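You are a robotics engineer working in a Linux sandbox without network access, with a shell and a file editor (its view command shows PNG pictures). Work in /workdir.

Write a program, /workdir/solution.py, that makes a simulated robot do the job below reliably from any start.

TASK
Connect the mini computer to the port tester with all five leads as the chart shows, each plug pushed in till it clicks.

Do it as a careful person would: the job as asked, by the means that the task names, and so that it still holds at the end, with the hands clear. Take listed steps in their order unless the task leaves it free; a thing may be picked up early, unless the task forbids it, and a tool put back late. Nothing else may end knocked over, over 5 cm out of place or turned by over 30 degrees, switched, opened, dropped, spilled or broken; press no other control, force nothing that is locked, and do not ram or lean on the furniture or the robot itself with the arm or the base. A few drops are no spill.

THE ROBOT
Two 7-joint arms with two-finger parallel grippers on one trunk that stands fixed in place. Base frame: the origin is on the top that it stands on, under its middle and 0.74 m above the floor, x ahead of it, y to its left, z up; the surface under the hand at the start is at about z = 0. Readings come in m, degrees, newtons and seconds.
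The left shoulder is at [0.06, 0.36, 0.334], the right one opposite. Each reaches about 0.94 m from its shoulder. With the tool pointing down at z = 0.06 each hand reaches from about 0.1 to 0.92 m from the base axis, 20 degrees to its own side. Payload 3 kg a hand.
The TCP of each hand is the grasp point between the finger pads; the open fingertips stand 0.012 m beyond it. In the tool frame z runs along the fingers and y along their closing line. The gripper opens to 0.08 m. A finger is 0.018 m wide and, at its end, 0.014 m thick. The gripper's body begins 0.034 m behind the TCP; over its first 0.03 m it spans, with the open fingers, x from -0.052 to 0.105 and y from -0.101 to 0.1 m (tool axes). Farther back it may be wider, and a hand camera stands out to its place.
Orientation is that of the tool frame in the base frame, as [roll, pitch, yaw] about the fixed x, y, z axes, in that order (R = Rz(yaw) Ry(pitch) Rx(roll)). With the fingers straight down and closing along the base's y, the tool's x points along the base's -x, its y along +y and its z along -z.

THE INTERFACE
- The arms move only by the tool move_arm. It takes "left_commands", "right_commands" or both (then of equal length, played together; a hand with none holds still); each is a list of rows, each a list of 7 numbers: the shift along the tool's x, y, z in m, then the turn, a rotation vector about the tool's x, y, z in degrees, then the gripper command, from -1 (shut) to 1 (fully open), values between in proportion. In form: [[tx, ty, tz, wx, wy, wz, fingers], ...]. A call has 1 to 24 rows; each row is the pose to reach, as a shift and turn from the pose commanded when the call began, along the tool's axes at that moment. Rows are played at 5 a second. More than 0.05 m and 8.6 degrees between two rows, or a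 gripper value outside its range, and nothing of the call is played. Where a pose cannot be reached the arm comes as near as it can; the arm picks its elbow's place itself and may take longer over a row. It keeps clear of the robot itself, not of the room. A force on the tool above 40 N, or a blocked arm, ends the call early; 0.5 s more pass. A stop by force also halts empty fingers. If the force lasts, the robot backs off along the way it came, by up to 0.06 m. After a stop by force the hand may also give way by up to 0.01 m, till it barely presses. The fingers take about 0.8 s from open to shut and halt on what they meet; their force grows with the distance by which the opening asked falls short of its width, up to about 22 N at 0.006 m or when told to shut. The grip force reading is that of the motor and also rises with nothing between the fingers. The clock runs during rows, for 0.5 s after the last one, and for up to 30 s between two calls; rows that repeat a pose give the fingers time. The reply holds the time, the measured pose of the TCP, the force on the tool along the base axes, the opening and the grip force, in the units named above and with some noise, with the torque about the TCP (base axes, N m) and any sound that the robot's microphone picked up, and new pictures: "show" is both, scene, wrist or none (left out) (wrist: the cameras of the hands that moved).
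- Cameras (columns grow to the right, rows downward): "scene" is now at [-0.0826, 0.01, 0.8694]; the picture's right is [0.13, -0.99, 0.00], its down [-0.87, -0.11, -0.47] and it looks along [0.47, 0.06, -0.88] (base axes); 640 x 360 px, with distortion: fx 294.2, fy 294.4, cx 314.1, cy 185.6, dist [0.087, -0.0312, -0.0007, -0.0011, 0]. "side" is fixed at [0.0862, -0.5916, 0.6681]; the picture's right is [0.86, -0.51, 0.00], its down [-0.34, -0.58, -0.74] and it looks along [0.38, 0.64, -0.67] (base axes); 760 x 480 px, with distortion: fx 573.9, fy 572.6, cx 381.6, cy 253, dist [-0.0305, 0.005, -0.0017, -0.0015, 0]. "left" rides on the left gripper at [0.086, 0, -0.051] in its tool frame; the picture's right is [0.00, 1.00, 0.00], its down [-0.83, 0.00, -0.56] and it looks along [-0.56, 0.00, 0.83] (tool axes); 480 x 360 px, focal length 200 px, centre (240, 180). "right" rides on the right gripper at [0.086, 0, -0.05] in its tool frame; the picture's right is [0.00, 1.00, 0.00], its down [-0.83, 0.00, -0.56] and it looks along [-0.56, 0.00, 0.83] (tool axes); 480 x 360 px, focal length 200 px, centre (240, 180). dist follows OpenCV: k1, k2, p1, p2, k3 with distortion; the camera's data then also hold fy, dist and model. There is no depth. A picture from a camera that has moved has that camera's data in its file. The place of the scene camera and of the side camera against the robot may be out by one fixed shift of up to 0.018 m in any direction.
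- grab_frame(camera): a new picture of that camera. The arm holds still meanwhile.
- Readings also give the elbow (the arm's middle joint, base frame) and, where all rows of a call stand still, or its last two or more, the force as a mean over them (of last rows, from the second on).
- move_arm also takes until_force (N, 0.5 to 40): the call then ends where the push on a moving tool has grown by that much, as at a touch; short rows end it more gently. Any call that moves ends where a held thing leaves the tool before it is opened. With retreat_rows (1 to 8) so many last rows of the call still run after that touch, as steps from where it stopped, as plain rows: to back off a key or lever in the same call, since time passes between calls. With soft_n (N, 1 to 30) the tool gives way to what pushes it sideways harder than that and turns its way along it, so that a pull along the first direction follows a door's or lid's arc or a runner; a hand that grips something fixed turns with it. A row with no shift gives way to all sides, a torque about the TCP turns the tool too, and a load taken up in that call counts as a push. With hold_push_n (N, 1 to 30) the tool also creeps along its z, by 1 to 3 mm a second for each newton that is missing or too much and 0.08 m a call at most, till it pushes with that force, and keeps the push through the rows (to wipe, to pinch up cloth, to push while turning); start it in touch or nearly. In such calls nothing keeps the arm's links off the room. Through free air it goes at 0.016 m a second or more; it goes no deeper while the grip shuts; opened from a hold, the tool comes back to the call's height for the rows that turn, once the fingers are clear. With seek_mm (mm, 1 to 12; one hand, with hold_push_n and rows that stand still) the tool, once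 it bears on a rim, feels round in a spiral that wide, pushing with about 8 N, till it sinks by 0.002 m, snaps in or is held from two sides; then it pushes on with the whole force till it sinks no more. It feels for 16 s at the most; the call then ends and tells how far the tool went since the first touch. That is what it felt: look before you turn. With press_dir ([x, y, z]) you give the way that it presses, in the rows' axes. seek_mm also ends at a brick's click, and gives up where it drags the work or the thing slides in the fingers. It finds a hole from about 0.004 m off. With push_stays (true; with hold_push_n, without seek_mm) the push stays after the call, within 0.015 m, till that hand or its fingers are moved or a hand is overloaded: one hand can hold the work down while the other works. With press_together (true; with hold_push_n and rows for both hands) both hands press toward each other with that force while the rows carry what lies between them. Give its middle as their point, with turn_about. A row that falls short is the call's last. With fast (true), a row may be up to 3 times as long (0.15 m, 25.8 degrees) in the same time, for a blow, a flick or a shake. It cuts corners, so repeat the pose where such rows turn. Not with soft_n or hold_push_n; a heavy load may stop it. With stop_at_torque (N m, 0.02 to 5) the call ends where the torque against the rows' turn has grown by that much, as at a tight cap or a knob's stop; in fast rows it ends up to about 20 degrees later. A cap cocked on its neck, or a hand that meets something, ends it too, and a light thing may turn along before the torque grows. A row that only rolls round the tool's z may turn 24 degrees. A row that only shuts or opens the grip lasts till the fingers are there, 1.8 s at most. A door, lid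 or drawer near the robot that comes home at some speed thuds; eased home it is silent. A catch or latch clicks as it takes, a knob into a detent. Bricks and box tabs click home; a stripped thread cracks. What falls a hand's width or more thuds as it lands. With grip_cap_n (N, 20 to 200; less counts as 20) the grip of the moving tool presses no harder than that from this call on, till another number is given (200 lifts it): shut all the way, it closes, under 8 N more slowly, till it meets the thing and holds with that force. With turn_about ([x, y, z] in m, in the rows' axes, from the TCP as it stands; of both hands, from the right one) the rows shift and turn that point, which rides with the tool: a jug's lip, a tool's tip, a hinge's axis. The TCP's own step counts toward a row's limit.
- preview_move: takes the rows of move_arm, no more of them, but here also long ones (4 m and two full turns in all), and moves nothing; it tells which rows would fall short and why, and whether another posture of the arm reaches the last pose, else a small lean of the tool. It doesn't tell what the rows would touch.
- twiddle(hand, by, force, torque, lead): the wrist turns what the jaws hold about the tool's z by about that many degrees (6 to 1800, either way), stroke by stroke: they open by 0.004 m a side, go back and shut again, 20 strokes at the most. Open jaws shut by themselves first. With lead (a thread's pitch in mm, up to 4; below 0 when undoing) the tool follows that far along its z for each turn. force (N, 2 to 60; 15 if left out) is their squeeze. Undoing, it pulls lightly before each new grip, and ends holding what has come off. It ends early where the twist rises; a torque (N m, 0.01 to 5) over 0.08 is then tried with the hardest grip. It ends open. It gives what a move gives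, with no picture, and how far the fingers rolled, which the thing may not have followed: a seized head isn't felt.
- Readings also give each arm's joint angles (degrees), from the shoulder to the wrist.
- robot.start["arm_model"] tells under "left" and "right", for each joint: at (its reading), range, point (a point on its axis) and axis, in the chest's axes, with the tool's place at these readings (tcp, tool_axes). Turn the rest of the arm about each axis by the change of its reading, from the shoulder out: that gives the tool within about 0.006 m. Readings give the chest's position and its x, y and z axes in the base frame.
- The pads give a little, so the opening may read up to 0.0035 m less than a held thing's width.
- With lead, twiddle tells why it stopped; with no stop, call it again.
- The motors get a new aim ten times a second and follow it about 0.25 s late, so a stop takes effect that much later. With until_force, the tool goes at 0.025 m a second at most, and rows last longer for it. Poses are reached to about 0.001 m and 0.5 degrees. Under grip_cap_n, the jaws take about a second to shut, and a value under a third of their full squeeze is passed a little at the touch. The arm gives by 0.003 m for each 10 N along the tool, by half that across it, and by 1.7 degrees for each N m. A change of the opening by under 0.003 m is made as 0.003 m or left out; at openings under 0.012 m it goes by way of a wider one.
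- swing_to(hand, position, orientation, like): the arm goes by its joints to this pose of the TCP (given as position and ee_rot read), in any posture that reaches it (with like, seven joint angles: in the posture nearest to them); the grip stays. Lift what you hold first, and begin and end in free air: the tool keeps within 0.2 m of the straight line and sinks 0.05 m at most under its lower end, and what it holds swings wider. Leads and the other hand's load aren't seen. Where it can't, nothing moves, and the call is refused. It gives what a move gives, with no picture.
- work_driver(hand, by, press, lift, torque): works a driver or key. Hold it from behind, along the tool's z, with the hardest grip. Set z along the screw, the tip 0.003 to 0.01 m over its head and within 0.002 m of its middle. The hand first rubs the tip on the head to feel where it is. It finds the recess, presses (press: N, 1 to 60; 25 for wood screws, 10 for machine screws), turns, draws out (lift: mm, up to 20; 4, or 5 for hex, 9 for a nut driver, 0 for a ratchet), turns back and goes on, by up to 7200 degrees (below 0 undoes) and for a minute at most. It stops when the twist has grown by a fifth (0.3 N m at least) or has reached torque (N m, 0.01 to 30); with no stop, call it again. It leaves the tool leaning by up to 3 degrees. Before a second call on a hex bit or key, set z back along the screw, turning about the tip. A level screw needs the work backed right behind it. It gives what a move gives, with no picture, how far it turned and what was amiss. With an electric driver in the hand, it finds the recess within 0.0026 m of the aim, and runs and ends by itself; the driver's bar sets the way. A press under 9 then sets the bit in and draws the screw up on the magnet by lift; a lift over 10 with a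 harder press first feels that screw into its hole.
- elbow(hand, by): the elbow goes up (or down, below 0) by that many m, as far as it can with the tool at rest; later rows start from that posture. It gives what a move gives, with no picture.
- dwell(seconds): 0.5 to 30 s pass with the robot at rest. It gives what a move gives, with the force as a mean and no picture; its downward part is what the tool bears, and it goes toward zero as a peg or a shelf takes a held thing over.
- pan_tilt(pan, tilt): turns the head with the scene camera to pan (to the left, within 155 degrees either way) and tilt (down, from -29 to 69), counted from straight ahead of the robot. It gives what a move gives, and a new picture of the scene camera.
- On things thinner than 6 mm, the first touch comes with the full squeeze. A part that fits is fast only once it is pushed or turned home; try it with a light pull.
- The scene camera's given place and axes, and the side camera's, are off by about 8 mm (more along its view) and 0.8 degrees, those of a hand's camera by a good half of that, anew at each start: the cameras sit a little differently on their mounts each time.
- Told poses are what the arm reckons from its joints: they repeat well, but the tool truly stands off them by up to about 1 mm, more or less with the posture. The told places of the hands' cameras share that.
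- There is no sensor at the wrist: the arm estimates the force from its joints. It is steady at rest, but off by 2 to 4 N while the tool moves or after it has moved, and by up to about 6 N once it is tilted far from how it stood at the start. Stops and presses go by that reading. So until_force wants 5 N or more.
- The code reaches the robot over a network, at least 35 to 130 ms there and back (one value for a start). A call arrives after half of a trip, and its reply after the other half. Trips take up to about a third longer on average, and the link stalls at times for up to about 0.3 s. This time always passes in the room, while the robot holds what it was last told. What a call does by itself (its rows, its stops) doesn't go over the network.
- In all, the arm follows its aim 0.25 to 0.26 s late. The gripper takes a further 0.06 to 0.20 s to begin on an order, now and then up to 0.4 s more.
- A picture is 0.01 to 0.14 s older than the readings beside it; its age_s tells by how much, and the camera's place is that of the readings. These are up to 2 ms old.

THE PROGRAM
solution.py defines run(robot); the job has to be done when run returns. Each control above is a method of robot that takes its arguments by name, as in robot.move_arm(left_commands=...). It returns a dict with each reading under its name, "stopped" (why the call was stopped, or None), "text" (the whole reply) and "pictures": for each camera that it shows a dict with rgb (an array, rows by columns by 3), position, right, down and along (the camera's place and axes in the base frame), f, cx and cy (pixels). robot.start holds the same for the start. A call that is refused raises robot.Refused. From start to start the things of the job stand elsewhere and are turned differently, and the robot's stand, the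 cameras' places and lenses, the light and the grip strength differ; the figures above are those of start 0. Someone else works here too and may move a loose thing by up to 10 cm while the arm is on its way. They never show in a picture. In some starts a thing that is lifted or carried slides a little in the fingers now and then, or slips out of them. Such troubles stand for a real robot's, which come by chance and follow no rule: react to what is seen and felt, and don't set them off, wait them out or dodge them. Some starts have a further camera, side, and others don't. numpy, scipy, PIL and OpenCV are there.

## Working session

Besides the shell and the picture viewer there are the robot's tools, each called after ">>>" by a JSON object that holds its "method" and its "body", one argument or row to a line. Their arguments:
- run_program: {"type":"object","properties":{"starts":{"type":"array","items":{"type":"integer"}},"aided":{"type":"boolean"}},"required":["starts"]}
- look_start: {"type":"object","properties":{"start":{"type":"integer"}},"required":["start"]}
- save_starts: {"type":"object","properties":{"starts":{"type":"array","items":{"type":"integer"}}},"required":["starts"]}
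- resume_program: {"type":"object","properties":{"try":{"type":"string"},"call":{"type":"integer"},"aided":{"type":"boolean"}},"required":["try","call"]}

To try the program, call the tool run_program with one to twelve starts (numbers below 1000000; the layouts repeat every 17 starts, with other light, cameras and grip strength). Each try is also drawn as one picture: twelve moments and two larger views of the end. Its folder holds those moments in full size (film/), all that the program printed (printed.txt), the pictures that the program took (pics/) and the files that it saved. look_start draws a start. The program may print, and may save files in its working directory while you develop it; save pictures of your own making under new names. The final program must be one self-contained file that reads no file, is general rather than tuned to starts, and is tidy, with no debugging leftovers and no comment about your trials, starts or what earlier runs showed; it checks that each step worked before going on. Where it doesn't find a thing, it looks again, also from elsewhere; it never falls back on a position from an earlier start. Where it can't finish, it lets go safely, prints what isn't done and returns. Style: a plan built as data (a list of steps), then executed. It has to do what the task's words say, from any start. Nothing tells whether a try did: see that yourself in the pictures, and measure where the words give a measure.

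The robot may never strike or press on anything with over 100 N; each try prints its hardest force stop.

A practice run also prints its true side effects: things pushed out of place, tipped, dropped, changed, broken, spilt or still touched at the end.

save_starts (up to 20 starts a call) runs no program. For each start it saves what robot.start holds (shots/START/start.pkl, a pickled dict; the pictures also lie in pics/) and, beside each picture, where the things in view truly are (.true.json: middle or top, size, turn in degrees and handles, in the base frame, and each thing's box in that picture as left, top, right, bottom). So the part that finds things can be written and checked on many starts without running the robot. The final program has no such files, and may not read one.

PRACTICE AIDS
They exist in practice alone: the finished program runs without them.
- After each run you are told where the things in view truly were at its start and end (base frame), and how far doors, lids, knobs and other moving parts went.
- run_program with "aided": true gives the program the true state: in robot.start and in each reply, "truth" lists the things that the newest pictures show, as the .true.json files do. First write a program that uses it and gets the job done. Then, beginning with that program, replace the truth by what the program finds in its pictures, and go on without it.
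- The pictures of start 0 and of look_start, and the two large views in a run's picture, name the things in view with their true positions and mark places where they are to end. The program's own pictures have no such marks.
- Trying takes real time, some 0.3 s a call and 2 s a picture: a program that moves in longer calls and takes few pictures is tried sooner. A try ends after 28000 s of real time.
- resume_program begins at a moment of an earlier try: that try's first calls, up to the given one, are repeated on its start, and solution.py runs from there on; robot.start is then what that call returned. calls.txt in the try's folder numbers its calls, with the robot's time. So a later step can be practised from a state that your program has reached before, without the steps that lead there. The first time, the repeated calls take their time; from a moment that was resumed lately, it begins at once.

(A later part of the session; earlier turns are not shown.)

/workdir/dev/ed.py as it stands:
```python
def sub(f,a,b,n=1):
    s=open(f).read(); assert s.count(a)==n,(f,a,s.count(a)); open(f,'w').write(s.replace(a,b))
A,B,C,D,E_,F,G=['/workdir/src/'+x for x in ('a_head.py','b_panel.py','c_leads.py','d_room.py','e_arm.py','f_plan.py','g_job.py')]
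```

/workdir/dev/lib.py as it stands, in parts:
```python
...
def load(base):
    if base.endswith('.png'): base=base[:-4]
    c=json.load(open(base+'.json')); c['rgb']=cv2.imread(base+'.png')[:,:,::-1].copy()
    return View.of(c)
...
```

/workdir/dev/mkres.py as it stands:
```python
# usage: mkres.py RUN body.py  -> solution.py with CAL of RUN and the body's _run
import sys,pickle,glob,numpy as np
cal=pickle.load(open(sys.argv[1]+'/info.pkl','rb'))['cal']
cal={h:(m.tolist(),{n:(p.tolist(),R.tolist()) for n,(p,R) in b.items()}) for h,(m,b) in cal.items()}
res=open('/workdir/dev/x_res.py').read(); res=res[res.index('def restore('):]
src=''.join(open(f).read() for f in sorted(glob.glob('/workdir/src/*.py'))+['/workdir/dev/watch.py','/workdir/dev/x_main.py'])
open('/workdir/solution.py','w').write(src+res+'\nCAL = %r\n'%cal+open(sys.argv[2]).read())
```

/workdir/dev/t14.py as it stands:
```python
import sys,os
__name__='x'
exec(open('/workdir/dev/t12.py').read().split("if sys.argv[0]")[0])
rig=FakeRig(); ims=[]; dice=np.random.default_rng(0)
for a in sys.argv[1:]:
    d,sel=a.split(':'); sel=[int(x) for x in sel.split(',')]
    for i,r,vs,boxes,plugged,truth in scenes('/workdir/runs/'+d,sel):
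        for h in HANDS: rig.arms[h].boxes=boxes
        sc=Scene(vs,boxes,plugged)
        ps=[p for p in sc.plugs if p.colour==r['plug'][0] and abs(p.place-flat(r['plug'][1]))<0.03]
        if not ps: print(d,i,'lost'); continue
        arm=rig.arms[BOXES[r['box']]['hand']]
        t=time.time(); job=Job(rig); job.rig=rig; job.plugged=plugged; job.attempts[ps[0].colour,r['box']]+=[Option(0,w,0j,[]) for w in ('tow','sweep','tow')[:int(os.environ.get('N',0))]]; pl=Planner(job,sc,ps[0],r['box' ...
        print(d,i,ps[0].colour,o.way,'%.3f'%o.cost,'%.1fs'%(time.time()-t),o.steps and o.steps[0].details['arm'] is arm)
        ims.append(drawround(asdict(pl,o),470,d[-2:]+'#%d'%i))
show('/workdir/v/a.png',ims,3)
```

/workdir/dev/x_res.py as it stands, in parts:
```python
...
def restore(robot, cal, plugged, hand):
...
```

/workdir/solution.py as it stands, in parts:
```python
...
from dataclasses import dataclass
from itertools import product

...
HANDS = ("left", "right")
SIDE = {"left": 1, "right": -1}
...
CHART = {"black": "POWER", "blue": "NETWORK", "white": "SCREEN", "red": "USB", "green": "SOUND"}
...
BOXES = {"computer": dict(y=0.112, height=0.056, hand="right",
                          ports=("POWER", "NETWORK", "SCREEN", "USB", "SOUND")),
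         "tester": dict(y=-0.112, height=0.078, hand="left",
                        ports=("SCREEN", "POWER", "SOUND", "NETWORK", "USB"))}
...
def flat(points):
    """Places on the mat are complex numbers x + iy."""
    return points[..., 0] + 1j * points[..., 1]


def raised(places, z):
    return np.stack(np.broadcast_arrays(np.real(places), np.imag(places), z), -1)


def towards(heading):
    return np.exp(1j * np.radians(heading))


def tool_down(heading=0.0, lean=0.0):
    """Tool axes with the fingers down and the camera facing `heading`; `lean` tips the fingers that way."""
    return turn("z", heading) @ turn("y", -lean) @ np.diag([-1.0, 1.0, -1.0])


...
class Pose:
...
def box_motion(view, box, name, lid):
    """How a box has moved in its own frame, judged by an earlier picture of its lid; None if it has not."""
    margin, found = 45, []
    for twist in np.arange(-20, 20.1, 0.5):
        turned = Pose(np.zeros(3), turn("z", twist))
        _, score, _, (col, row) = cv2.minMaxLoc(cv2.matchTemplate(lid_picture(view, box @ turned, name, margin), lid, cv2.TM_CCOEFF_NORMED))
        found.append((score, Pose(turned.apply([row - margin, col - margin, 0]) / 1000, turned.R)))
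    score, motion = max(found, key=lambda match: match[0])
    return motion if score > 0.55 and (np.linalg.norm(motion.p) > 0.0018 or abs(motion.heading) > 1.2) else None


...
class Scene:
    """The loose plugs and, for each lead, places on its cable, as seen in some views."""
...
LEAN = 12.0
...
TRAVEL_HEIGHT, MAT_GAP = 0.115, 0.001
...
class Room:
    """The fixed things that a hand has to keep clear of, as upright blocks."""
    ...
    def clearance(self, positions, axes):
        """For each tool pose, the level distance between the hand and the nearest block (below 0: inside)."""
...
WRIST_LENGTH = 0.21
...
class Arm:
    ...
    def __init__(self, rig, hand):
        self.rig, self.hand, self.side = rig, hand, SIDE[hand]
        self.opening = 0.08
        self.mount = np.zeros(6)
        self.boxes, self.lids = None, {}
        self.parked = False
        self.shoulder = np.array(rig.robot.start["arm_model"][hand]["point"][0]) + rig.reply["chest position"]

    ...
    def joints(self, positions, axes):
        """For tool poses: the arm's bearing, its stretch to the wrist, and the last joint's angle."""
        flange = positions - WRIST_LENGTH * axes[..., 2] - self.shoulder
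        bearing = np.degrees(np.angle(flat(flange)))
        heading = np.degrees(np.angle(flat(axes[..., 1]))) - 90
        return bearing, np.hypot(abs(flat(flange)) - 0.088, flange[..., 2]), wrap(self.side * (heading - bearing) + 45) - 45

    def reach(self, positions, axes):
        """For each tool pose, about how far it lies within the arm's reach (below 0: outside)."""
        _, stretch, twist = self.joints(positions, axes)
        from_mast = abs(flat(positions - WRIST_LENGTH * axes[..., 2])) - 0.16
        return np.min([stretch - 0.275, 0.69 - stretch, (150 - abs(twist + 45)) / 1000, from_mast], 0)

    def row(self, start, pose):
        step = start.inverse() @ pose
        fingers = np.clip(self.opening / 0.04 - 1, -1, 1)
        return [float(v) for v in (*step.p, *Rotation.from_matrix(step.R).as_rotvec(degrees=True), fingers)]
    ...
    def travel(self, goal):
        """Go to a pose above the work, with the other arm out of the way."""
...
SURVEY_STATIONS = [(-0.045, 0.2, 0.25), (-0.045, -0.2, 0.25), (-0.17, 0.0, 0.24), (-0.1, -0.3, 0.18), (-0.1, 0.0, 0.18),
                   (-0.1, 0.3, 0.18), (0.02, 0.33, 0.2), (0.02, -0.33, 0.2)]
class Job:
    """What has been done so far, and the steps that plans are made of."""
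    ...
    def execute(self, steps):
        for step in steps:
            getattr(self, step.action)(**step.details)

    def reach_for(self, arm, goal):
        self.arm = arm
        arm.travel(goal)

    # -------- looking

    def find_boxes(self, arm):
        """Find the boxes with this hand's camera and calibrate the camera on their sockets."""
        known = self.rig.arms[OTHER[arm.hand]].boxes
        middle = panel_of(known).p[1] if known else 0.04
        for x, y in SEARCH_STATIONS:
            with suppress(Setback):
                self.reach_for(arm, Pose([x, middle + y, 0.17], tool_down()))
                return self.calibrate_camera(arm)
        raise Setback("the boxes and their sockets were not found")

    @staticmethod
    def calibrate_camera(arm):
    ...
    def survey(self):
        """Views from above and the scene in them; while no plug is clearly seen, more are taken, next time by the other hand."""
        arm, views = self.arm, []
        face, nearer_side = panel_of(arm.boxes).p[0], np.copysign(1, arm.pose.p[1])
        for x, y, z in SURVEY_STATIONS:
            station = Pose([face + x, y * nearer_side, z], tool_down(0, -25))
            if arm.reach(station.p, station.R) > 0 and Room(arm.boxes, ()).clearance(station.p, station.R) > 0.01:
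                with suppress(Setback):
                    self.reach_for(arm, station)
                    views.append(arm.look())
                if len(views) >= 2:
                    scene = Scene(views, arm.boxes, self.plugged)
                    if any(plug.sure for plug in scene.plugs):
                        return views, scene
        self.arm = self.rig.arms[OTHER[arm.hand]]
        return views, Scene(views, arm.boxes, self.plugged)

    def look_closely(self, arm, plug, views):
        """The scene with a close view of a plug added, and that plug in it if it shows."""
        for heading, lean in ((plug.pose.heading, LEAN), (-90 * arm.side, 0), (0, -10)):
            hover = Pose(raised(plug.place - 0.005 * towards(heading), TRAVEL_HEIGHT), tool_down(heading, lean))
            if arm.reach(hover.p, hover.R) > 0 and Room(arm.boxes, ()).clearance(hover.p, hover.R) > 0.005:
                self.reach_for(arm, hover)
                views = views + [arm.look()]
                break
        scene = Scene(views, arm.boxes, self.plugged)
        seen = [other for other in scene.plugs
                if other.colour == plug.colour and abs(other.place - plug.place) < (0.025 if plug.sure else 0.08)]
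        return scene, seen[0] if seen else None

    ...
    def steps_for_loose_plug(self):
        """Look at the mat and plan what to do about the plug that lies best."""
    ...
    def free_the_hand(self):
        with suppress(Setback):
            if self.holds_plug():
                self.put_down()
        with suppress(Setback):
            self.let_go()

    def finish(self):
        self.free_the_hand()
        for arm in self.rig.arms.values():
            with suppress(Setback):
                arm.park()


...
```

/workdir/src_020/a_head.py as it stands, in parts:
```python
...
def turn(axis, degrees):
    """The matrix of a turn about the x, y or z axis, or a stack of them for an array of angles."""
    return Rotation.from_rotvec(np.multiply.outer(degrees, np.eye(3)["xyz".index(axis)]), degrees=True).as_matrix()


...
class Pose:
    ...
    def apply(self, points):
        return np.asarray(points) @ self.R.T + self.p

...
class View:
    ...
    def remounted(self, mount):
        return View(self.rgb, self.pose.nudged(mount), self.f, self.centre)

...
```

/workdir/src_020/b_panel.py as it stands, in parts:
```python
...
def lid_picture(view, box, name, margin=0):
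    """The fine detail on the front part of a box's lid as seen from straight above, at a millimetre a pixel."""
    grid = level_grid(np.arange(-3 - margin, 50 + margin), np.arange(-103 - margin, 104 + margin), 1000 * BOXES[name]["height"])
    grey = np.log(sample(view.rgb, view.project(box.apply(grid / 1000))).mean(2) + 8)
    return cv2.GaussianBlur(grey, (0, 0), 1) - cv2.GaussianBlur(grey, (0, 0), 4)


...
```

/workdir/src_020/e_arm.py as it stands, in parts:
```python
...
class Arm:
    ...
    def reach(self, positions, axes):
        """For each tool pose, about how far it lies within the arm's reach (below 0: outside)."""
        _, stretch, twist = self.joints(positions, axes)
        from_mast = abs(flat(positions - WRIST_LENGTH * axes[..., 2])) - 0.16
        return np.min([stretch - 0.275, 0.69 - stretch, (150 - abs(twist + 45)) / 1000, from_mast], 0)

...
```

```bash
cd /workdir; python - <<'E'
import pickle,collections,re
o=pickle.load(open('runs/021_start131/reach.pkl','rb'))
hs=sorted({(t[2],t[3]) for t in o})
for h in hs:
    print('heading,lean',h)
    for x in (0.2,0.17,0.14,0.11,0.08):
        row=[]
        for y in (0.24,0.2,0.16,0.1,0.03,-0.05):
            t=[t for t in o if (t[0],t[1],t[2],t[3])==(x,y,*h)][0]
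            k='ok ' if 'every' in t[-1] else ('BDY' if 'body' in t[-1] else 'ARM' if 'other arm' in t[-1] else '???')
            rows='' if k=='ok ' else re.search(r'row ([\d, ]+)\(',t[-1]).group(1).replace(', ','').strip()
            row.append('%s%-2s %4.0f'%(k,rows,1000*min(t[4],t[5])))
        print('  x',x,' | '.join(row))
E
```

```text
heading,lean (0, -10)
  x 0.2 ok      31 | ok      32 | ok      34 | ok      36 | ok      39 | ok      -6
  x 0.17 ok      29 | ok      30 | ok      31 | ok      33 | ok      36 | ok     -20
  x 0.14 BDY12   26 | BDY12   27 | ok      28 | ok      29 | ok      19 | ok     -32
  x 0.11 BDY12   23 | BDY12   24 | ok      24 | ok      17 | BDY2   -10 | ok     -41
  x 0.08 BDY12   20 | BDY12   21 | BDY2    21 | ok      -6 | BDY12  -40 | ok     -48
heading,lean (45, 12)
  x 0.2 BDY12   71 | ok      72 | ok      53 | ok      23 | ok       9 | ok     -63
  x 0.17 BDY12   68 | BDY2    59 | ok      30 | ok      -5 | ok     -21 | ok     -72
  x 0.14 BDY12   65 | BDY12   41 | ok       9 | ok     -31 | ok     -51 | ok     -79
  x 0.11 BDY12   62 | BDY12   27 | ok      -9 | BDY2   -55 | BDY2   -81 | BDY2   -83
  x 0.08 ARM12   55 | ARM12   16 | ok     -22 | BDY12  -75 | BDY2  -111 | BDY12  -83
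heading,lean (90, 0)
  x 0.2 ok     118 | ok     119 | ok      96 | ok      64 | ok      42 | ok     -23
  x 0.17 ok     115 | ok     102 | ok      73 | ok      37 | ok      13 | ok     -34
  x 0.14 ARM12  113 | ARM1    84 | ok      53 | ok      12 | ok     -17 | ok     -43
  x 0.11 ARM12  104 | ARM12   68 | ok      34 | ok     -11 | BDY2   -46 | ok     -49
  x 0.08 ARM12   93 | ARM12   55 | ok      19 | ok     -32 | BDY12  -75 | BDY2   -66
heading,lean (90, 12)
  x 0.2 ok     119 | ok      94 | ok      71 | ok      48 | ok      11 | ok     -62
  x 0.17 ok     100 | ok      71 | ok      46 | ok      19 | ok       1 | ok     -74
  x 0.14 BDY2    81 | ok      50 | ok      22 | ok      -9 | BDY2   -19 | ok     -84
  x 0.11 ARM12   65 | ok      31 | ok       0 | ok     -36 | BDY2   -49 | ok     -91
  x 0.08 ARM12   52 | ok      16 | ok     -19 | ok     -62 | BDY12  -79 | BDY2   -95
heading,lean (136, 12)
  x 0.2 ok     132 | ok     127 | ok     105 | ok      82 | ok      36 | ok     -35
  x 0.17 ok     131 | ok     103 | ok      80 | ok      53 | ok      24 | ok     -49
  x 0.14 BDY2   111 | ok      81 | ok      55 | ok      25 | ok      11 | ok     -61
  x 0.11 ARM12   93 | ok      61 | ok      32 | ok      -2 | ok     -19 | ok     -71
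  x 0.08 ARM12   77 | ok      43 | ok      11 | BDY2   -29 | BDY2   -49 | BDY2   -78
heading,lean (180, 12)
  x 0.2 ok      88 | ok      87 | ok      86 | ok      83 | ok      68 | ok      -2
  x 0.17 ok      91 | ok      90 | ok      89 | ok      76 | ok      56 | ok     -17
  x 0.14 BDY12   93 | BDY2    93 | ok      84 | ok      49 | ok      26 | ok     -29
  x 0.11 BDY12   96 | BDY12   92 | ok      62 | ok      23 | ok      -3 | ok     -39
  x 0.08 BDY12   99 | BDY12   75 | BDY2    42 | ok      -1 | ok     -33 | ok     -46
```

```bash
cd /workdir; python - <<'E'
import json,glob,numpy as np
fs=sorted(glob.glob('runs/020_start131/pics/*.json'),key=lambda f:int(f.split('/')[-1].split('_')[0]))
calls=[l.split() for l in open('runs/020_start131/calls.txt')]
gc=[c for c in calls if c[-1]=='grab_frame']
fs=[f for f in fs if not f.split('/')[-1].startswith('000')]
print(len(fs),len(gc)); print(json.load(open(fs[0])))
for f,c in list(zip(fs,gc))[60:125]:
    j=json.load(open(f)); print(c[0],c[1],f.split('/')[-1],np.round(j['position'],3),np.round(j['along'],2))
E
```

```text
420 420
{'position': [0.2133, 0.0408, 0.2212], 'right': [-0.0004, 1.0, -0.0012], 'down': [0.8271, 0.0009, 0.562], 'along': [0.562, -0.0008, -0.8271], 'f': 200.4, 'cx': 240.0, 'cy': 180.0, 'age_s': 0.048}
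371 734.9 420_right.json [0.281 0.198 0.332] [ 0.16 -0.   -0.99]
373 737.9 422_right.json [ 0.28  -0.201  0.331] [ 0.16  0.   -0.99]
386 767.7 436_right.json [0.281 0.199 0.332] [ 0.16 -0.   -0.99]
388 770.7 438_right.json [ 0.282 -0.2    0.332] [ 0.16 -0.   -0.99]
392 778.4 442_left.json [ 0.302 -0.162  0.148] [ 0.2  -0.69 -0.69]
408 820.1 459_left.json [0.284 0.2   0.333] [ 0.16  0.   -0.99]
411 824.2 462_left.json [ 0.284 -0.2    0.332] [ 0.15 -0.   -0.99]
415 832.9 467_right.json [0.28  0.236 0.166] [ 0.    0.56 -0.83]
427 857.6 480_right.json [0.282 0.2   0.332] [ 0.16 -0.   -0.99]
429 860.8 482_right.json [ 0.28  -0.2    0.333] [ 0.16 -0.   -0.99]
431 865.1 484_right.json [0.235 0.242 0.145] [ 0.49  0.53 -0.69]
445 897.8 499_right.json [0.281 0.198 0.333] [ 0.16  0.   -0.99]
448 901.7 502_right.json [ 0.281 -0.2    0.334] [ 0.16 -0.   -0.99]
464 933.3 518_right.json [0.281 0.2   0.332] [ 0.16 -0.   -0.99]
467 937.3 521_right.json [ 0.282 -0.201  0.332] [ 0.16 -0.   -0.99]
483 966.7 538_right.json [0.281 0.199 0.332] [ 0.17  0.   -0.99]
486 971.2 541_right.json [ 0.28  -0.2    0.332] [ 0.16 -0.   -0.99]
488 975.1 543_right.json [0.185 0.234 0.18 ] [ 0.41  0.   -0.91]
501 1003.4 557_right.json [0.282 0.2   0.332] [ 0.16 -0.   -0.99]
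503 1006.6 559_right.json [ 0.282 -0.201  0.332] [ 0.15  0.   -0.99]
505 1010.5 561_right.json [0.187 0.198 0.146] [ 0.66  0.29 -0.69]
519 1044.9 575_right.json [0.281 0.199 0.332] [ 0.16 -0.   -0.99]
521 1047.9 578_right.json [ 0.28  -0.199  0.332] [ 0.16 -0.   -0.99]
528 1059.3 586_right.json [0.253 0.161 0.19 ] [ 0.72 -0.   -0.69]
532 1063.5 590_right.json [ 0.252 -0.062  0.188] [ 0.72 -0.   -0.69]
536 1068.2 594_right.json [ 0.281 -0.201  0.332] [ 0.16  0.   -0.99]
539 1072.5 597_right.json [0.28  0.2   0.331] [ 0.16 -0.   -0.99]
546 1083.6 605_right.json [0.254 0.161 0.189] [ 0.72 -0.   -0.69]
548 1086.2 607_right.json [ 0.253 -0.062  0.189] [ 0.72 -0.   -0.69]
551 1089.7 610_right.json [ 0.281 -0.201  0.332] [ 0.16  0.   -0.99]
553 1092.8 612_right.json [0.282 0.199 0.332] [ 0.16  0.   -0.99]
569 1121.4 629_left.json [ 0.284 -0.198  0.332] [ 0.16 -0.   -0.99]
571 1124.4 631_left.json [0.284 0.2   0.332] [ 0.16 -0.   -0.99]
574 1129.5 634_left.json [ 0.244 -0.144  0.146] [-0.16 -0.7  -0.69]
591 1168.7 652_left.json [ 0.284 -0.198  0.333] [ 0.16 -0.   -0.99]
593 1171.7 654_left.json [0.282 0.2   0.333] [ 0.15 -0.   -0.99]
610 1204.6 672_right.json [0.283 0.201 0.332] [ 0.15 -0.   -0.99]
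612 1207.8 674_right.json [ 0.282 -0.2    0.332] [ 0.16 -0.   -0.99]
619 1219.2 682_right.json [0.253 0.162 0.19 ] [ 0.72 -0.   -0.69]
623 1223.6 687_right.json [ 0.254 -0.063  0.189] [ 0.72  0.   -0.69]
627 1228.2 691_right.json [ 0.282 -0.201  0.333] [ 0.16 -0.   -0.99]
630 1232.4 694_right.json [0.283 0.2   0.331] [ 0.16 -0.   -0.99]
637 1243.6 702_right.json [0.254 0.161 0.19 ] [ 0.72 -0.   -0.7 ]
641 1247.9 706_right.json [ 0.253 -0.062  0.19 ] [ 0.72 -0.   -0.69]
645 1252.5 710_right.json [ 0.281 -0.201  0.332] [ 0.16  0.   -0.99]
648 1256.6 713_right.json [0.283 0.2   0.331] [ 0.16 -0.01 -0.99]
655 1267.8 721_right.json [0.254 0.162 0.191] [ 0.72  0.   -0.69]
659 1272.0 725_right.json [ 0.253 -0.063  0.189] [ 0.72  0.   -0.69]
663 1276.6 729_right.json [ 0.283 -0.2    0.333] [ 0.16 -0.01 -0.99]
666 1281.0 732_right.json [0.281 0.199 0.334] [ 0.16  0.   -0.99]
673 1292.9 741_right.json [0.254 0.162 0.189] [ 0.72  0.   -0.7 ]
675 1295.6 743_right.json [ 0.255 -0.062  0.19 ] [ 0.72 -0.   -0.69]
678 1299.3 746_right.json [ 0.283 -0.2    0.333] [ 0.16 -0.   -0.99]
680 1302.5 748_right.json [0.282 0.2   0.33 ] [ 0.16 -0.01 -0.99]
687 1314.4 756_right.json [0.253 0.162 0.189] [ 0.72 -0.   -0.69]
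689 1316.9 758_right.json [ 0.256 -0.063  0.189] [ 0.72 -0.   -0.69]
692 1320.5 761_right.json [ 0.283 -0.2    0.332] [ 0.16  0.   -0.99]
694 1323.5 763_right.json [0.282 0.198 0.331] [ 0.16 -0.   -0.99]
701 1334.6 771_right.json [0.253 0.162 0.189] [ 0.72 -0.   -0.69]
705 1338.8 775_right.json [ 0.254 -0.062  0.189] [ 0.72 -0.   -0.69]
709 1343.6 779_right.json [ 0.284 -0.201  0.333] [ 0.16 -0.   -0.99]
712 1347.4 782_right.json [0.282 0.199 0.332] [ 0.16 -0.   -0.99]
719 1358.6 791_right.json [0.254 0.162 0.188] [ 0.72  0.   -0.69]
723 1362.8 795_right.json [ 0.256 -0.062  0.19 ] [ 0.72  0.   -0.69]
727 1367.5 799_right.json [ 0.283 -0.201  0.333] [ 0.16  0.   -0.99]
```

```bash
cd /workdir; python - <<'E'
import cv2,numpy as np
ims=[cv2.imread('runs/020_start131/pics/%s_right.png'%n) for n in (484,499,518,538,543,557,561,575,672)]
ims=[np.clip(i*1.5,0,255).astype(np.uint8) for i in ims]
cv2.imwrite('v/a.png',np.vstack([np.hstack(ims[i:i+3]) for i in (0,3,6)]))
E
sed -n 505,530p runs/020_start131/calls.txt | tr '\n' ';'
```

```text
505 1010.5 s grab_frame;506 1012.4 s move_arm;507 1013.5 s move_arm;508 1015.7 s move_arm;509 1018.6 s move_arm;510 1020.1 s move_arm;511 1029.2 s move_arm;512 1031.9 s move_arm;513 1034.7 s move_arm;514 1038.1 s move_arm;515 1039.3 s move_arm;516 1042.2 s move_arm;517 1043.0 s move_arm;518 1044.9 s move_arm;519 1044.9 s grab_frame;520 1047.9 s move_arm;521 1047.9 s grab_frame;522 1051.6 s move_arm;523 1052.6 s move_arm;524 1053.9 s swing_to;525 1055.0 s move_arm;526 1058.4 s move_arm;527 1059.2 s elbow;528 1059.3 s grab_frame;529 1060.5 s elbow;530 1062.7 s move_arm;
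```

View /workdir/v/a.png

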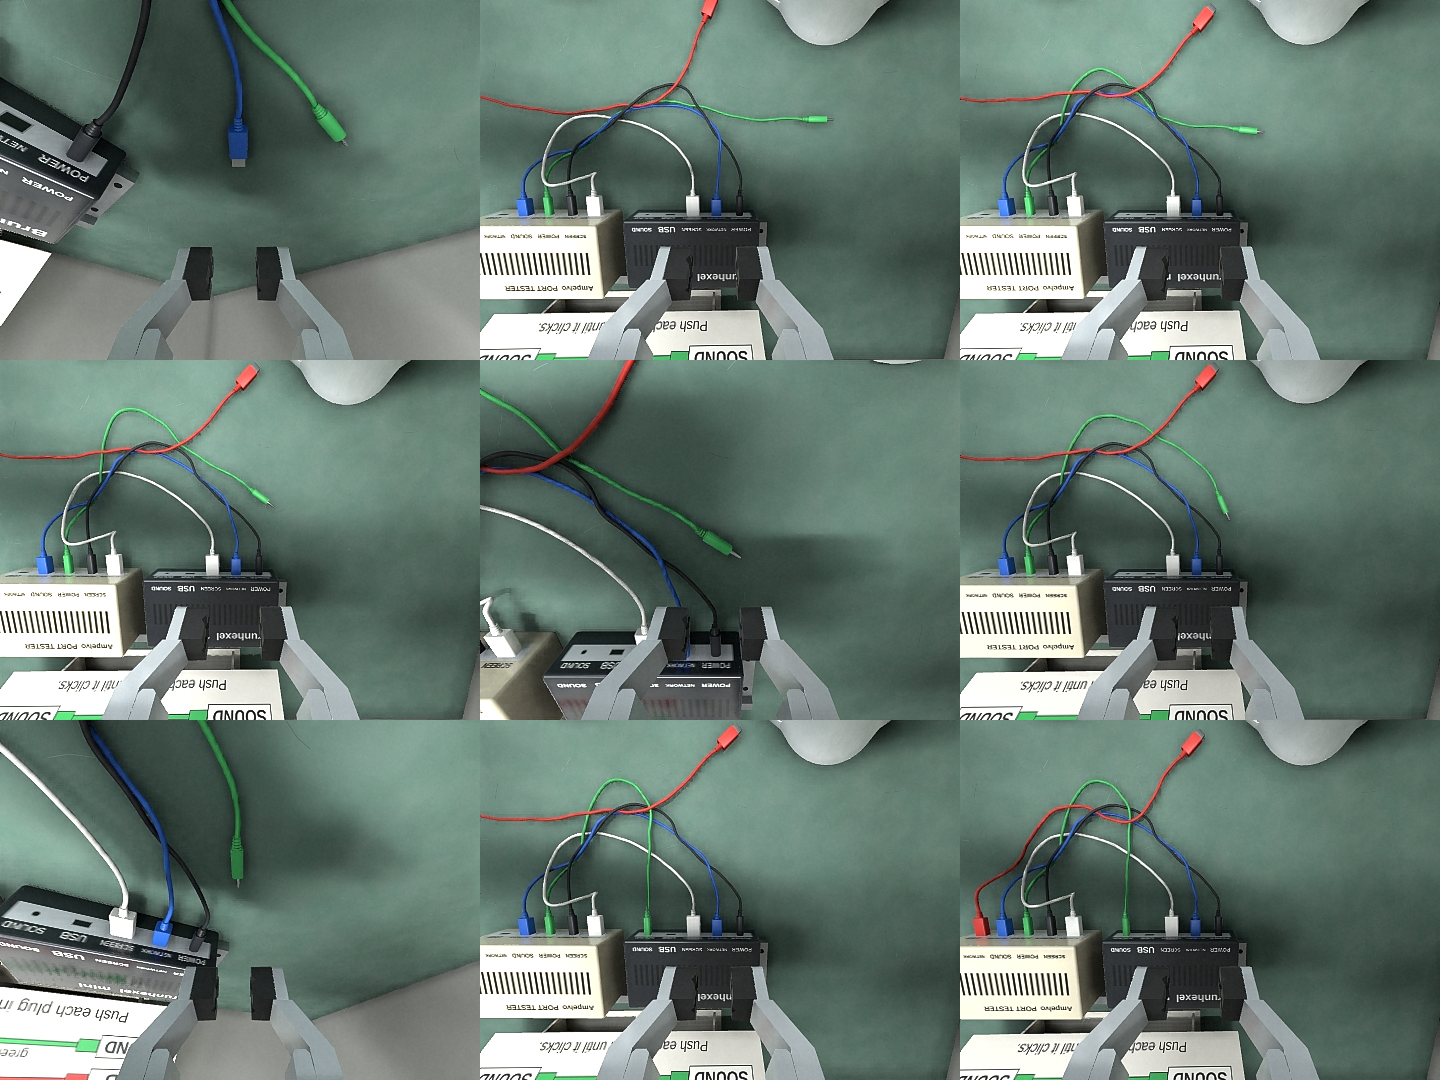

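```bash
cd /workdir; python - <<'E'
exec(open('dev/ed.py').read())
sub(E_,'''        self.parked = False
        self.shoulder =''','''        self.parked, self.out_of_reach = False, []
        self.shoulder =''')
sub(E_,'''        """For each tool pose, about how far it lies within the arm's reach (below 0: outside)."""
        _, stretch, twist = self.joints(positions, axes)
        from_mast = abs(flat(positions - WRIST_LENGTH * axes[..., 2])) - 0.16
        return np.min([stretch - 0.275, 0.69 - stretch, (150 - abs(twist + 45)) / 1000, from_mast], 0)
''','''        """For each tool pose, about how far it lies within the arm's reach (below 0: outside)."""
        _, stretch, twist = self.joints(positions, axes)
        flange = flat(positions - WRIST_LENGTH * axes[..., 2])
        from_mast, from_other_arm = abs(flange) - 0.16, abs(flange - flat(self.shoulder).conjugate()) - 0.18
        from_failures = [abs(flat(positions - pose.p)) + 0.02 * abs(flat(axes[..., 1] - pose.R[:, 1])) - 0.025
                         for pose in self.out_of_reach]
        return np.min([stretch - 0.275, 0.69 - stretch, (150 - abs(twist + 45)) / 1000, from_mast, from_other_arm, *from_failures], 0)
''')
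sub(G,'''        self.arm = arm
        arm.travel(goal)
''','''        self.arm = arm
        try:
            arm.travel(goal)
        except Setback:
            arm.out_of_reach = arm.out_of_reach[-7:] + [goal]
            raise

    def look_from(self, arm, stations):
        """A view from each of these poses in turn, leaving out those that the hand cannot get to."""
        for station in stations:
            if arm.reach(station.p, station.R) > 0 and Room(arm.boxes, ()).clearance(station.p, station.R) > 0.005:
                with suppress(Setback):
                    self.reach_for(arm, station)
                    yield arm.look()
''')
sub(G,'''        for x, y, z in SURVEY_STATIONS:
            station = Pose([face + x, y * nearer_side, z], tool_down(0, -25))
            if arm.reach(station.p, station.R) > 0 and Room(arm.boxes, ()).clearance(station.p, station.R) > 0.01:
                with suppress(Setback):
                    self.reach_for(arm, station)
                    views.append(arm.look())
                if len(views) >= 2:
                    scene = Scene(views, arm.boxes, self.plugged)
                    if any(plug.sure for plug in scene.plugs):
                        return views, scene
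''','''        for view in self.look_from(arm, [Pose([face + x, y * nearer_side, z], tool_down(0, -25)) for x, y, z in SURVEY_STATIONS]):
            views.append(view)
            if len(views) >= 2:
                scene = Scene(views, arm.boxes, self.plugged)
                if any(plug.sure for plug in scene.plugs):
                    return views, scene
''')
sub(G,'''        """The scene with a close view of a plug added, and that plug in it if it shows."""
        for heading, lean in ((plug.pose.heading, LEAN), (-90 * arm.side, 0), (0, -10)):
            hover = Pose(raised(plug.place - 0.005 * towards(heading), TRAVEL_HEIGHT), tool_down(heading, lean))
            if arm.reach(hover.p, hover.R) > 0 and Room(arm.boxes, ()).clearance(hover.p, hover.R) > 0.005:
                self.reach_for(arm, hover)
                views = views + [arm.look()]
                break
        scene = Scene(views, arm.boxes, self.plugged)
''','''        """The scene with a close view of a plug added, if one can be had, and that plug in it if it shows."""
        stations = [Pose(raised(plug.place - 0.005 * towards(heading), TRAVEL_HEIGHT), tool_down(heading, lean))
                    for heading, lean in ((plug.pose.heading, LEAN), (-90 * arm.side, 0), (0, -10))]
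        scene = Scene(views + list(islice(self.look_from(arm, stations), 1)), arm.boxes, self.plugged)
''')
sub(A,"from itertools import product","from itertools import islice, product")
E
cat > dev/mkcal.py <<'E'
# usage: mkcal.py RUN  -> RUN/info.pkl with the calibration recomputed from a clean run's pictures
import sys,glob,pickle
__name__='x'
exec(open('/workdir/dev/lib.py').read())
d=sys.argv[1]; cal={}
fs=[f for f in sorted(glob.glob(d+'/pics/*.png'),key=lambda f:int(f.split('/')[-1].split('_')[0])) if not f.split('/')[-1].startswith('000')]
for h in HANDS:
    it=iter([f for f in fs if h in f.split('/')[-1]])
    class A:
        side=SIDE[h]; mount=np.zeros(6)
        def look(s): return load(next(it))
        def move(s,*a,**k): pass
    a=A(); Job.calibrate_camera(a); cal[h]=(a.mount,{n:(b.p,b.R) for n,b in a.boxes.items()}); print(h,a.mount.round(4),[b.p.round(4) for b in a.boxes.values()])
pickle.dump(dict(cal=cal,rounds=[]),open(d+'/info.pkl','wb'))
E
cat dev/lib.py | head -20; python dev/mkcal.py runs/020_start131
cat > dev/b5.py <<'E'
def _run(robot):
    job = restore(robot, CAL, [(c, b) for c in CHART if c != 'red' for b in BOXES] + [('red', 'tester')], 'right')
    for _ in range(10):
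        if job.complete: break
        try: job.execute(job.steps_for_loose_plug())
        except Setback as e:
            print(_W._n, e); job.free_the_hand()
        print('  blocked', [(p.p.round(3).tolist(), round(p.heading)) for a in job.rig.arms.values() for p in a.out_of_reach])
    print(job.plugged, job.rig.clicks)
    job.finish()
    robot.grab_frame(camera='scene')
E
python dev/mkres.py runs/020_start131 dev/b5.py; python -m py_compile solution.py
```

```text
import glob, json, pickle, sys, os
exec(''.join(open(f).read() for f in sorted(glob.glob('/workdir/src/*.py'))))
def load(base):
    if base.endswith('.png'): base=base[:-4]
    c=json.load(open(base+'.json')); c['rgb']=cv2.imread(base+'.png')[:,:,::-1].copy()
    return View.of(c)
def show(path,ims,cols=3,gain=1.0):
    ims=[np.clip(np.asarray(i,np.float32)*gain,0,255).astype(np.uint8) for i in ims]
    ims=[np.dstack([i]*3) if i.ndim==2 else i for i in ims]
    h=max(i.shape[0] for i in ims); w=max(i.shape[1] for i in ims)
    ims=[cv2.copyMakeBorder(i,0,h-i.shape[0],0,w-i.shape[1],0) for i in ims]
    while len(ims)%cols: ims.append(np.zeros_like(ims[0]))
    cv2.imwrite(path,np.vstack([np.hstack(ims[i:i+cols]) for i in range(0,len(ims),cols)])[:,:,::-1])
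np.set_printoptions(precision=2,suppress=True,linewidth=160)
left [-0.   -0.    0.01  0.    0.01 -0.  ] [array([ 0.39,  0.16, -0.  ]), array([ 0.39, -0.06, -0.  ])]
right [ 0.   -0.    0.   -0.01 -0.    0.  ] [array([0.38, 0.16, 0.  ]), array([ 0.38, -0.06,  0.  ])]
```

>>> {"method": "resume_program", "body": {
  "try": "020_start131",
  "call": 623,
  "aided": true
}}

```text
start 131: the program ran to its end; ended at 1428 s after 84 calls; force stops 2, the hardest at 40 N; side effects: none; picture: runs/022_start131/film.png
truly, at the start (base frame, m): black lead middle [0.278, -0.066, 0.002]; black plug middle [0.268, 0.185, 0.006], turned 3.0 degrees; black plug middle [0.283, -0.318, 0.006], turned -178.0 degrees; blue lead middle [0.242, 0.163, 0.005]; blue plug middle [0.312, 0.409, 0.007], turned -10.0 degrees; blue plug middle [0.19, -0.088, 0.007], turned 166.0 degrees; white lead middle [0.321, 0.033, 0.002]; white plug middle [0.335, 0.295, 0.006], turned -3.0 degrees; white plug middle [0.301, -0.229, 0.006], turned 177.0 degrees; red lead middle [0.206, -0.033, 0.002]; red plug middle [0.209, 0.219, 0.005], turned -1.0 degrees; red plug middle [0.201, -0.286, 0.005], turned 179.0 degrees; green lead middle [0.299, 0.139, 0.003]; green plug middle [0.232, 0.39, 0.005], turned 7.0 degrees; green plug middle [0.342, -0.115, 0.005], turned -179.0 degrees; port tester middle [0.441, -0.062, 0.039], turned -90.0 degrees
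truly, at the end (base frame, m): black lead middle [0.237, 0.073, 0.01]; black plug middle [0.377, 0.232, 0.03], turned -90.0 degrees; black plug middle [0.248, -0.162, 0.006], turned -158.0 degrees; blue lead middle [0.232, 0.166, 0.004]; blue plug middle [0.316, 0.412, 0.007], turned -27.0 degrees; blue plug middle [0.143, -0.077, 0.007], turned 148.0 degrees; white lead middle [0.26, 0.038, 0.012]; white plug middle [0.376, 0.161, 0.03], turned -93.0 degrees; white plug middle [0.376, 0.01, 0.03], turned -89.0 degrees; red lead middle [0.251, -0.01, 0.011]; red plug middle [0.378, 0.125, 0.03], turned -90.0 degrees; red plug middle [0.368, -0.107, 0.005], turned -71.0 degrees; green lead middle [0.256, 0.11, 0.008]; green plug middle [0.239, 0.36, 0.005], turned 7.0 degrees; green plug middle [0.38, -0.062, 0.03], turned -90.0 degrees
#0 c19 red>c [ 86. 170.] h147 s1.27 shift 0.003 
24 the right arm stopped: the pose is out of reach
  blocked [([0.086, 0.17, 0.115], -57)]
#1 c43 red>c [ 83. 169.] h154 s0.80 tow 0.007 
  blocked [([0.086, 0.17, 0.115], -57)]
#2 c67 red>c [100. 162.] h155 s1.27 connect 0.000 
  blocked [([0.086, 0.17, 0.115], -57)]
[('black', 'computer'), ('black', 'tester'), ('blue', 'computer'), ('blue', 'tester'), ('white', 'computer'), ('white', 'tester'), ('green', 'computer'), ('green', 'tester'), ('red', 'tester'), ('red', 'computer')] 10
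real 268 s {'elbow': (14, 17), 'move_arm': (48, 212), 'grab_frame': (17, 13), 'swing_to': (5, 14)}
```

```bash
cd /workdir; cat > dev/t22.py <<'E'
import sys,glob,pickle
__name__='x'
exec(open('/workdir/dev/lib.py').read())
d=sys.argv[1]; cal=pickle.load(open(d+'/info.pkl','rb'))['cal']
fs=[f for f in sorted(glob.glob(d+'/pics/*.png'),key=lambda f:int(f.split('/')[-1].split('_')[0])) if not f.split('/')[-1].startswith('000')]
def bm(view, box, name, lid):
    margin, found = 12, []
    for twist in np.arange(-3, 3.1, 0.5):
        turned = Pose(np.zeros(3), turn("z", twist))
        _, score, _, (col, row) = cv2.minMaxLoc(cv2.matchTemplate(lid_picture(view, box @ turned, name, margin), lid, cv2.TM_CCOEFF_NORMED))
        found.append((round(score,2), row-margin, col-margin, float(twist)))
    return max(found)
lids={}
import collections; cnt=collections.Counter()
for f in fs:
    h='left' if 'left' in f.split('/')[-1] else 'right'
    v=load(f).remounted(cal[h][0]); boxes={n:Pose(*b) for n,b in cal[h][1].items()}
    for n,b in boxes.items():
        st=b@Pose([-0.035,0,0.158],tool_down(0,LEAN)); cam=st.apply([0.086,0,-0.05])
        if np.linalg.norm(cam-v.pose.p)<0.012:
            lid=lids.setdefault((h,n),lid_picture(v,b,n)); r=bm(v,b,n,lid); cnt[h,n,r[1:]]+=1
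            if np.hypot(r[1],r[2])>1.8 or abs(r[3])>1.2: print(f[-14:],h,n,r)
for k,v in sorted(cnt.items()): print(k,v)
E
python dev/t22.py runs/020_start131; grep -h "look c" runs/016_*/printed.txt runs/015_*/printed.txt | grep -v None | cut -c1-90
```

```text
/725_right.png right tester (0.97, 2, 0, 0.0)
('left', 'computer', (0, 0, 0.0)) 1
('left', 'tester', (0, 0, 0.0)) 1
('right', 'computer', (0, -1, 0.0)) 1
('right', 'computer', (0, 0, 0.0)) 9
('right', 'computer', (1, -1, 0.0)) 1
('right', 'computer', (1, 0, 0.0)) 74
('right', 'tester', (0, 0, 0.0)) 3
('right', 'tester', (1, 0, -0.5)) 26
('right', 'tester', (1, 0, 0.0)) 55
('right', 'tester', (2, 0, 0.0)) 1
  look c309 c lid 0.95 (array([-5.9, -2.2,  0. ]), np.float64(2.0)) 0.53 0.98 0.99 0.56 0.
  look c575 c lid 0.93 (array([7. , 0.8, 0. ]), np.float64(-2.0)) 0.50 0.54 0.00 0.00 0.42
  look c328 c lid 0.89 (array([2., 1., 0.]), np.float64(0.0)) 0.51 0.98 0.00 0.98 0.96
  look c806 c lid 0.94 (array([2., 0., 0.]), np.float64(0.0)) 0.52 0.70 0.00 0.47 0.45
```

```bash
cd /workdir; python - <<'E'
exec(open('dev/ed.py').read())
sub(B,"np.linalg.norm(motion.p) > 0.0018","np.linalg.norm(motion.p) > 0.0025")
E
cat src/*.py > solution.py; python -m py_compile solution.py; N=1 python dev/t14.py 016_start102:0,5,21 016_start104:3
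```

```text
016_start102 0 white sweep 0.016 0.5s True
016_start102 5 white shift 0.004 0.2s True
016_start102 21 red sweep 0.008 0.6s True
016_start104 3 white connect 0.000 0.1s True
```

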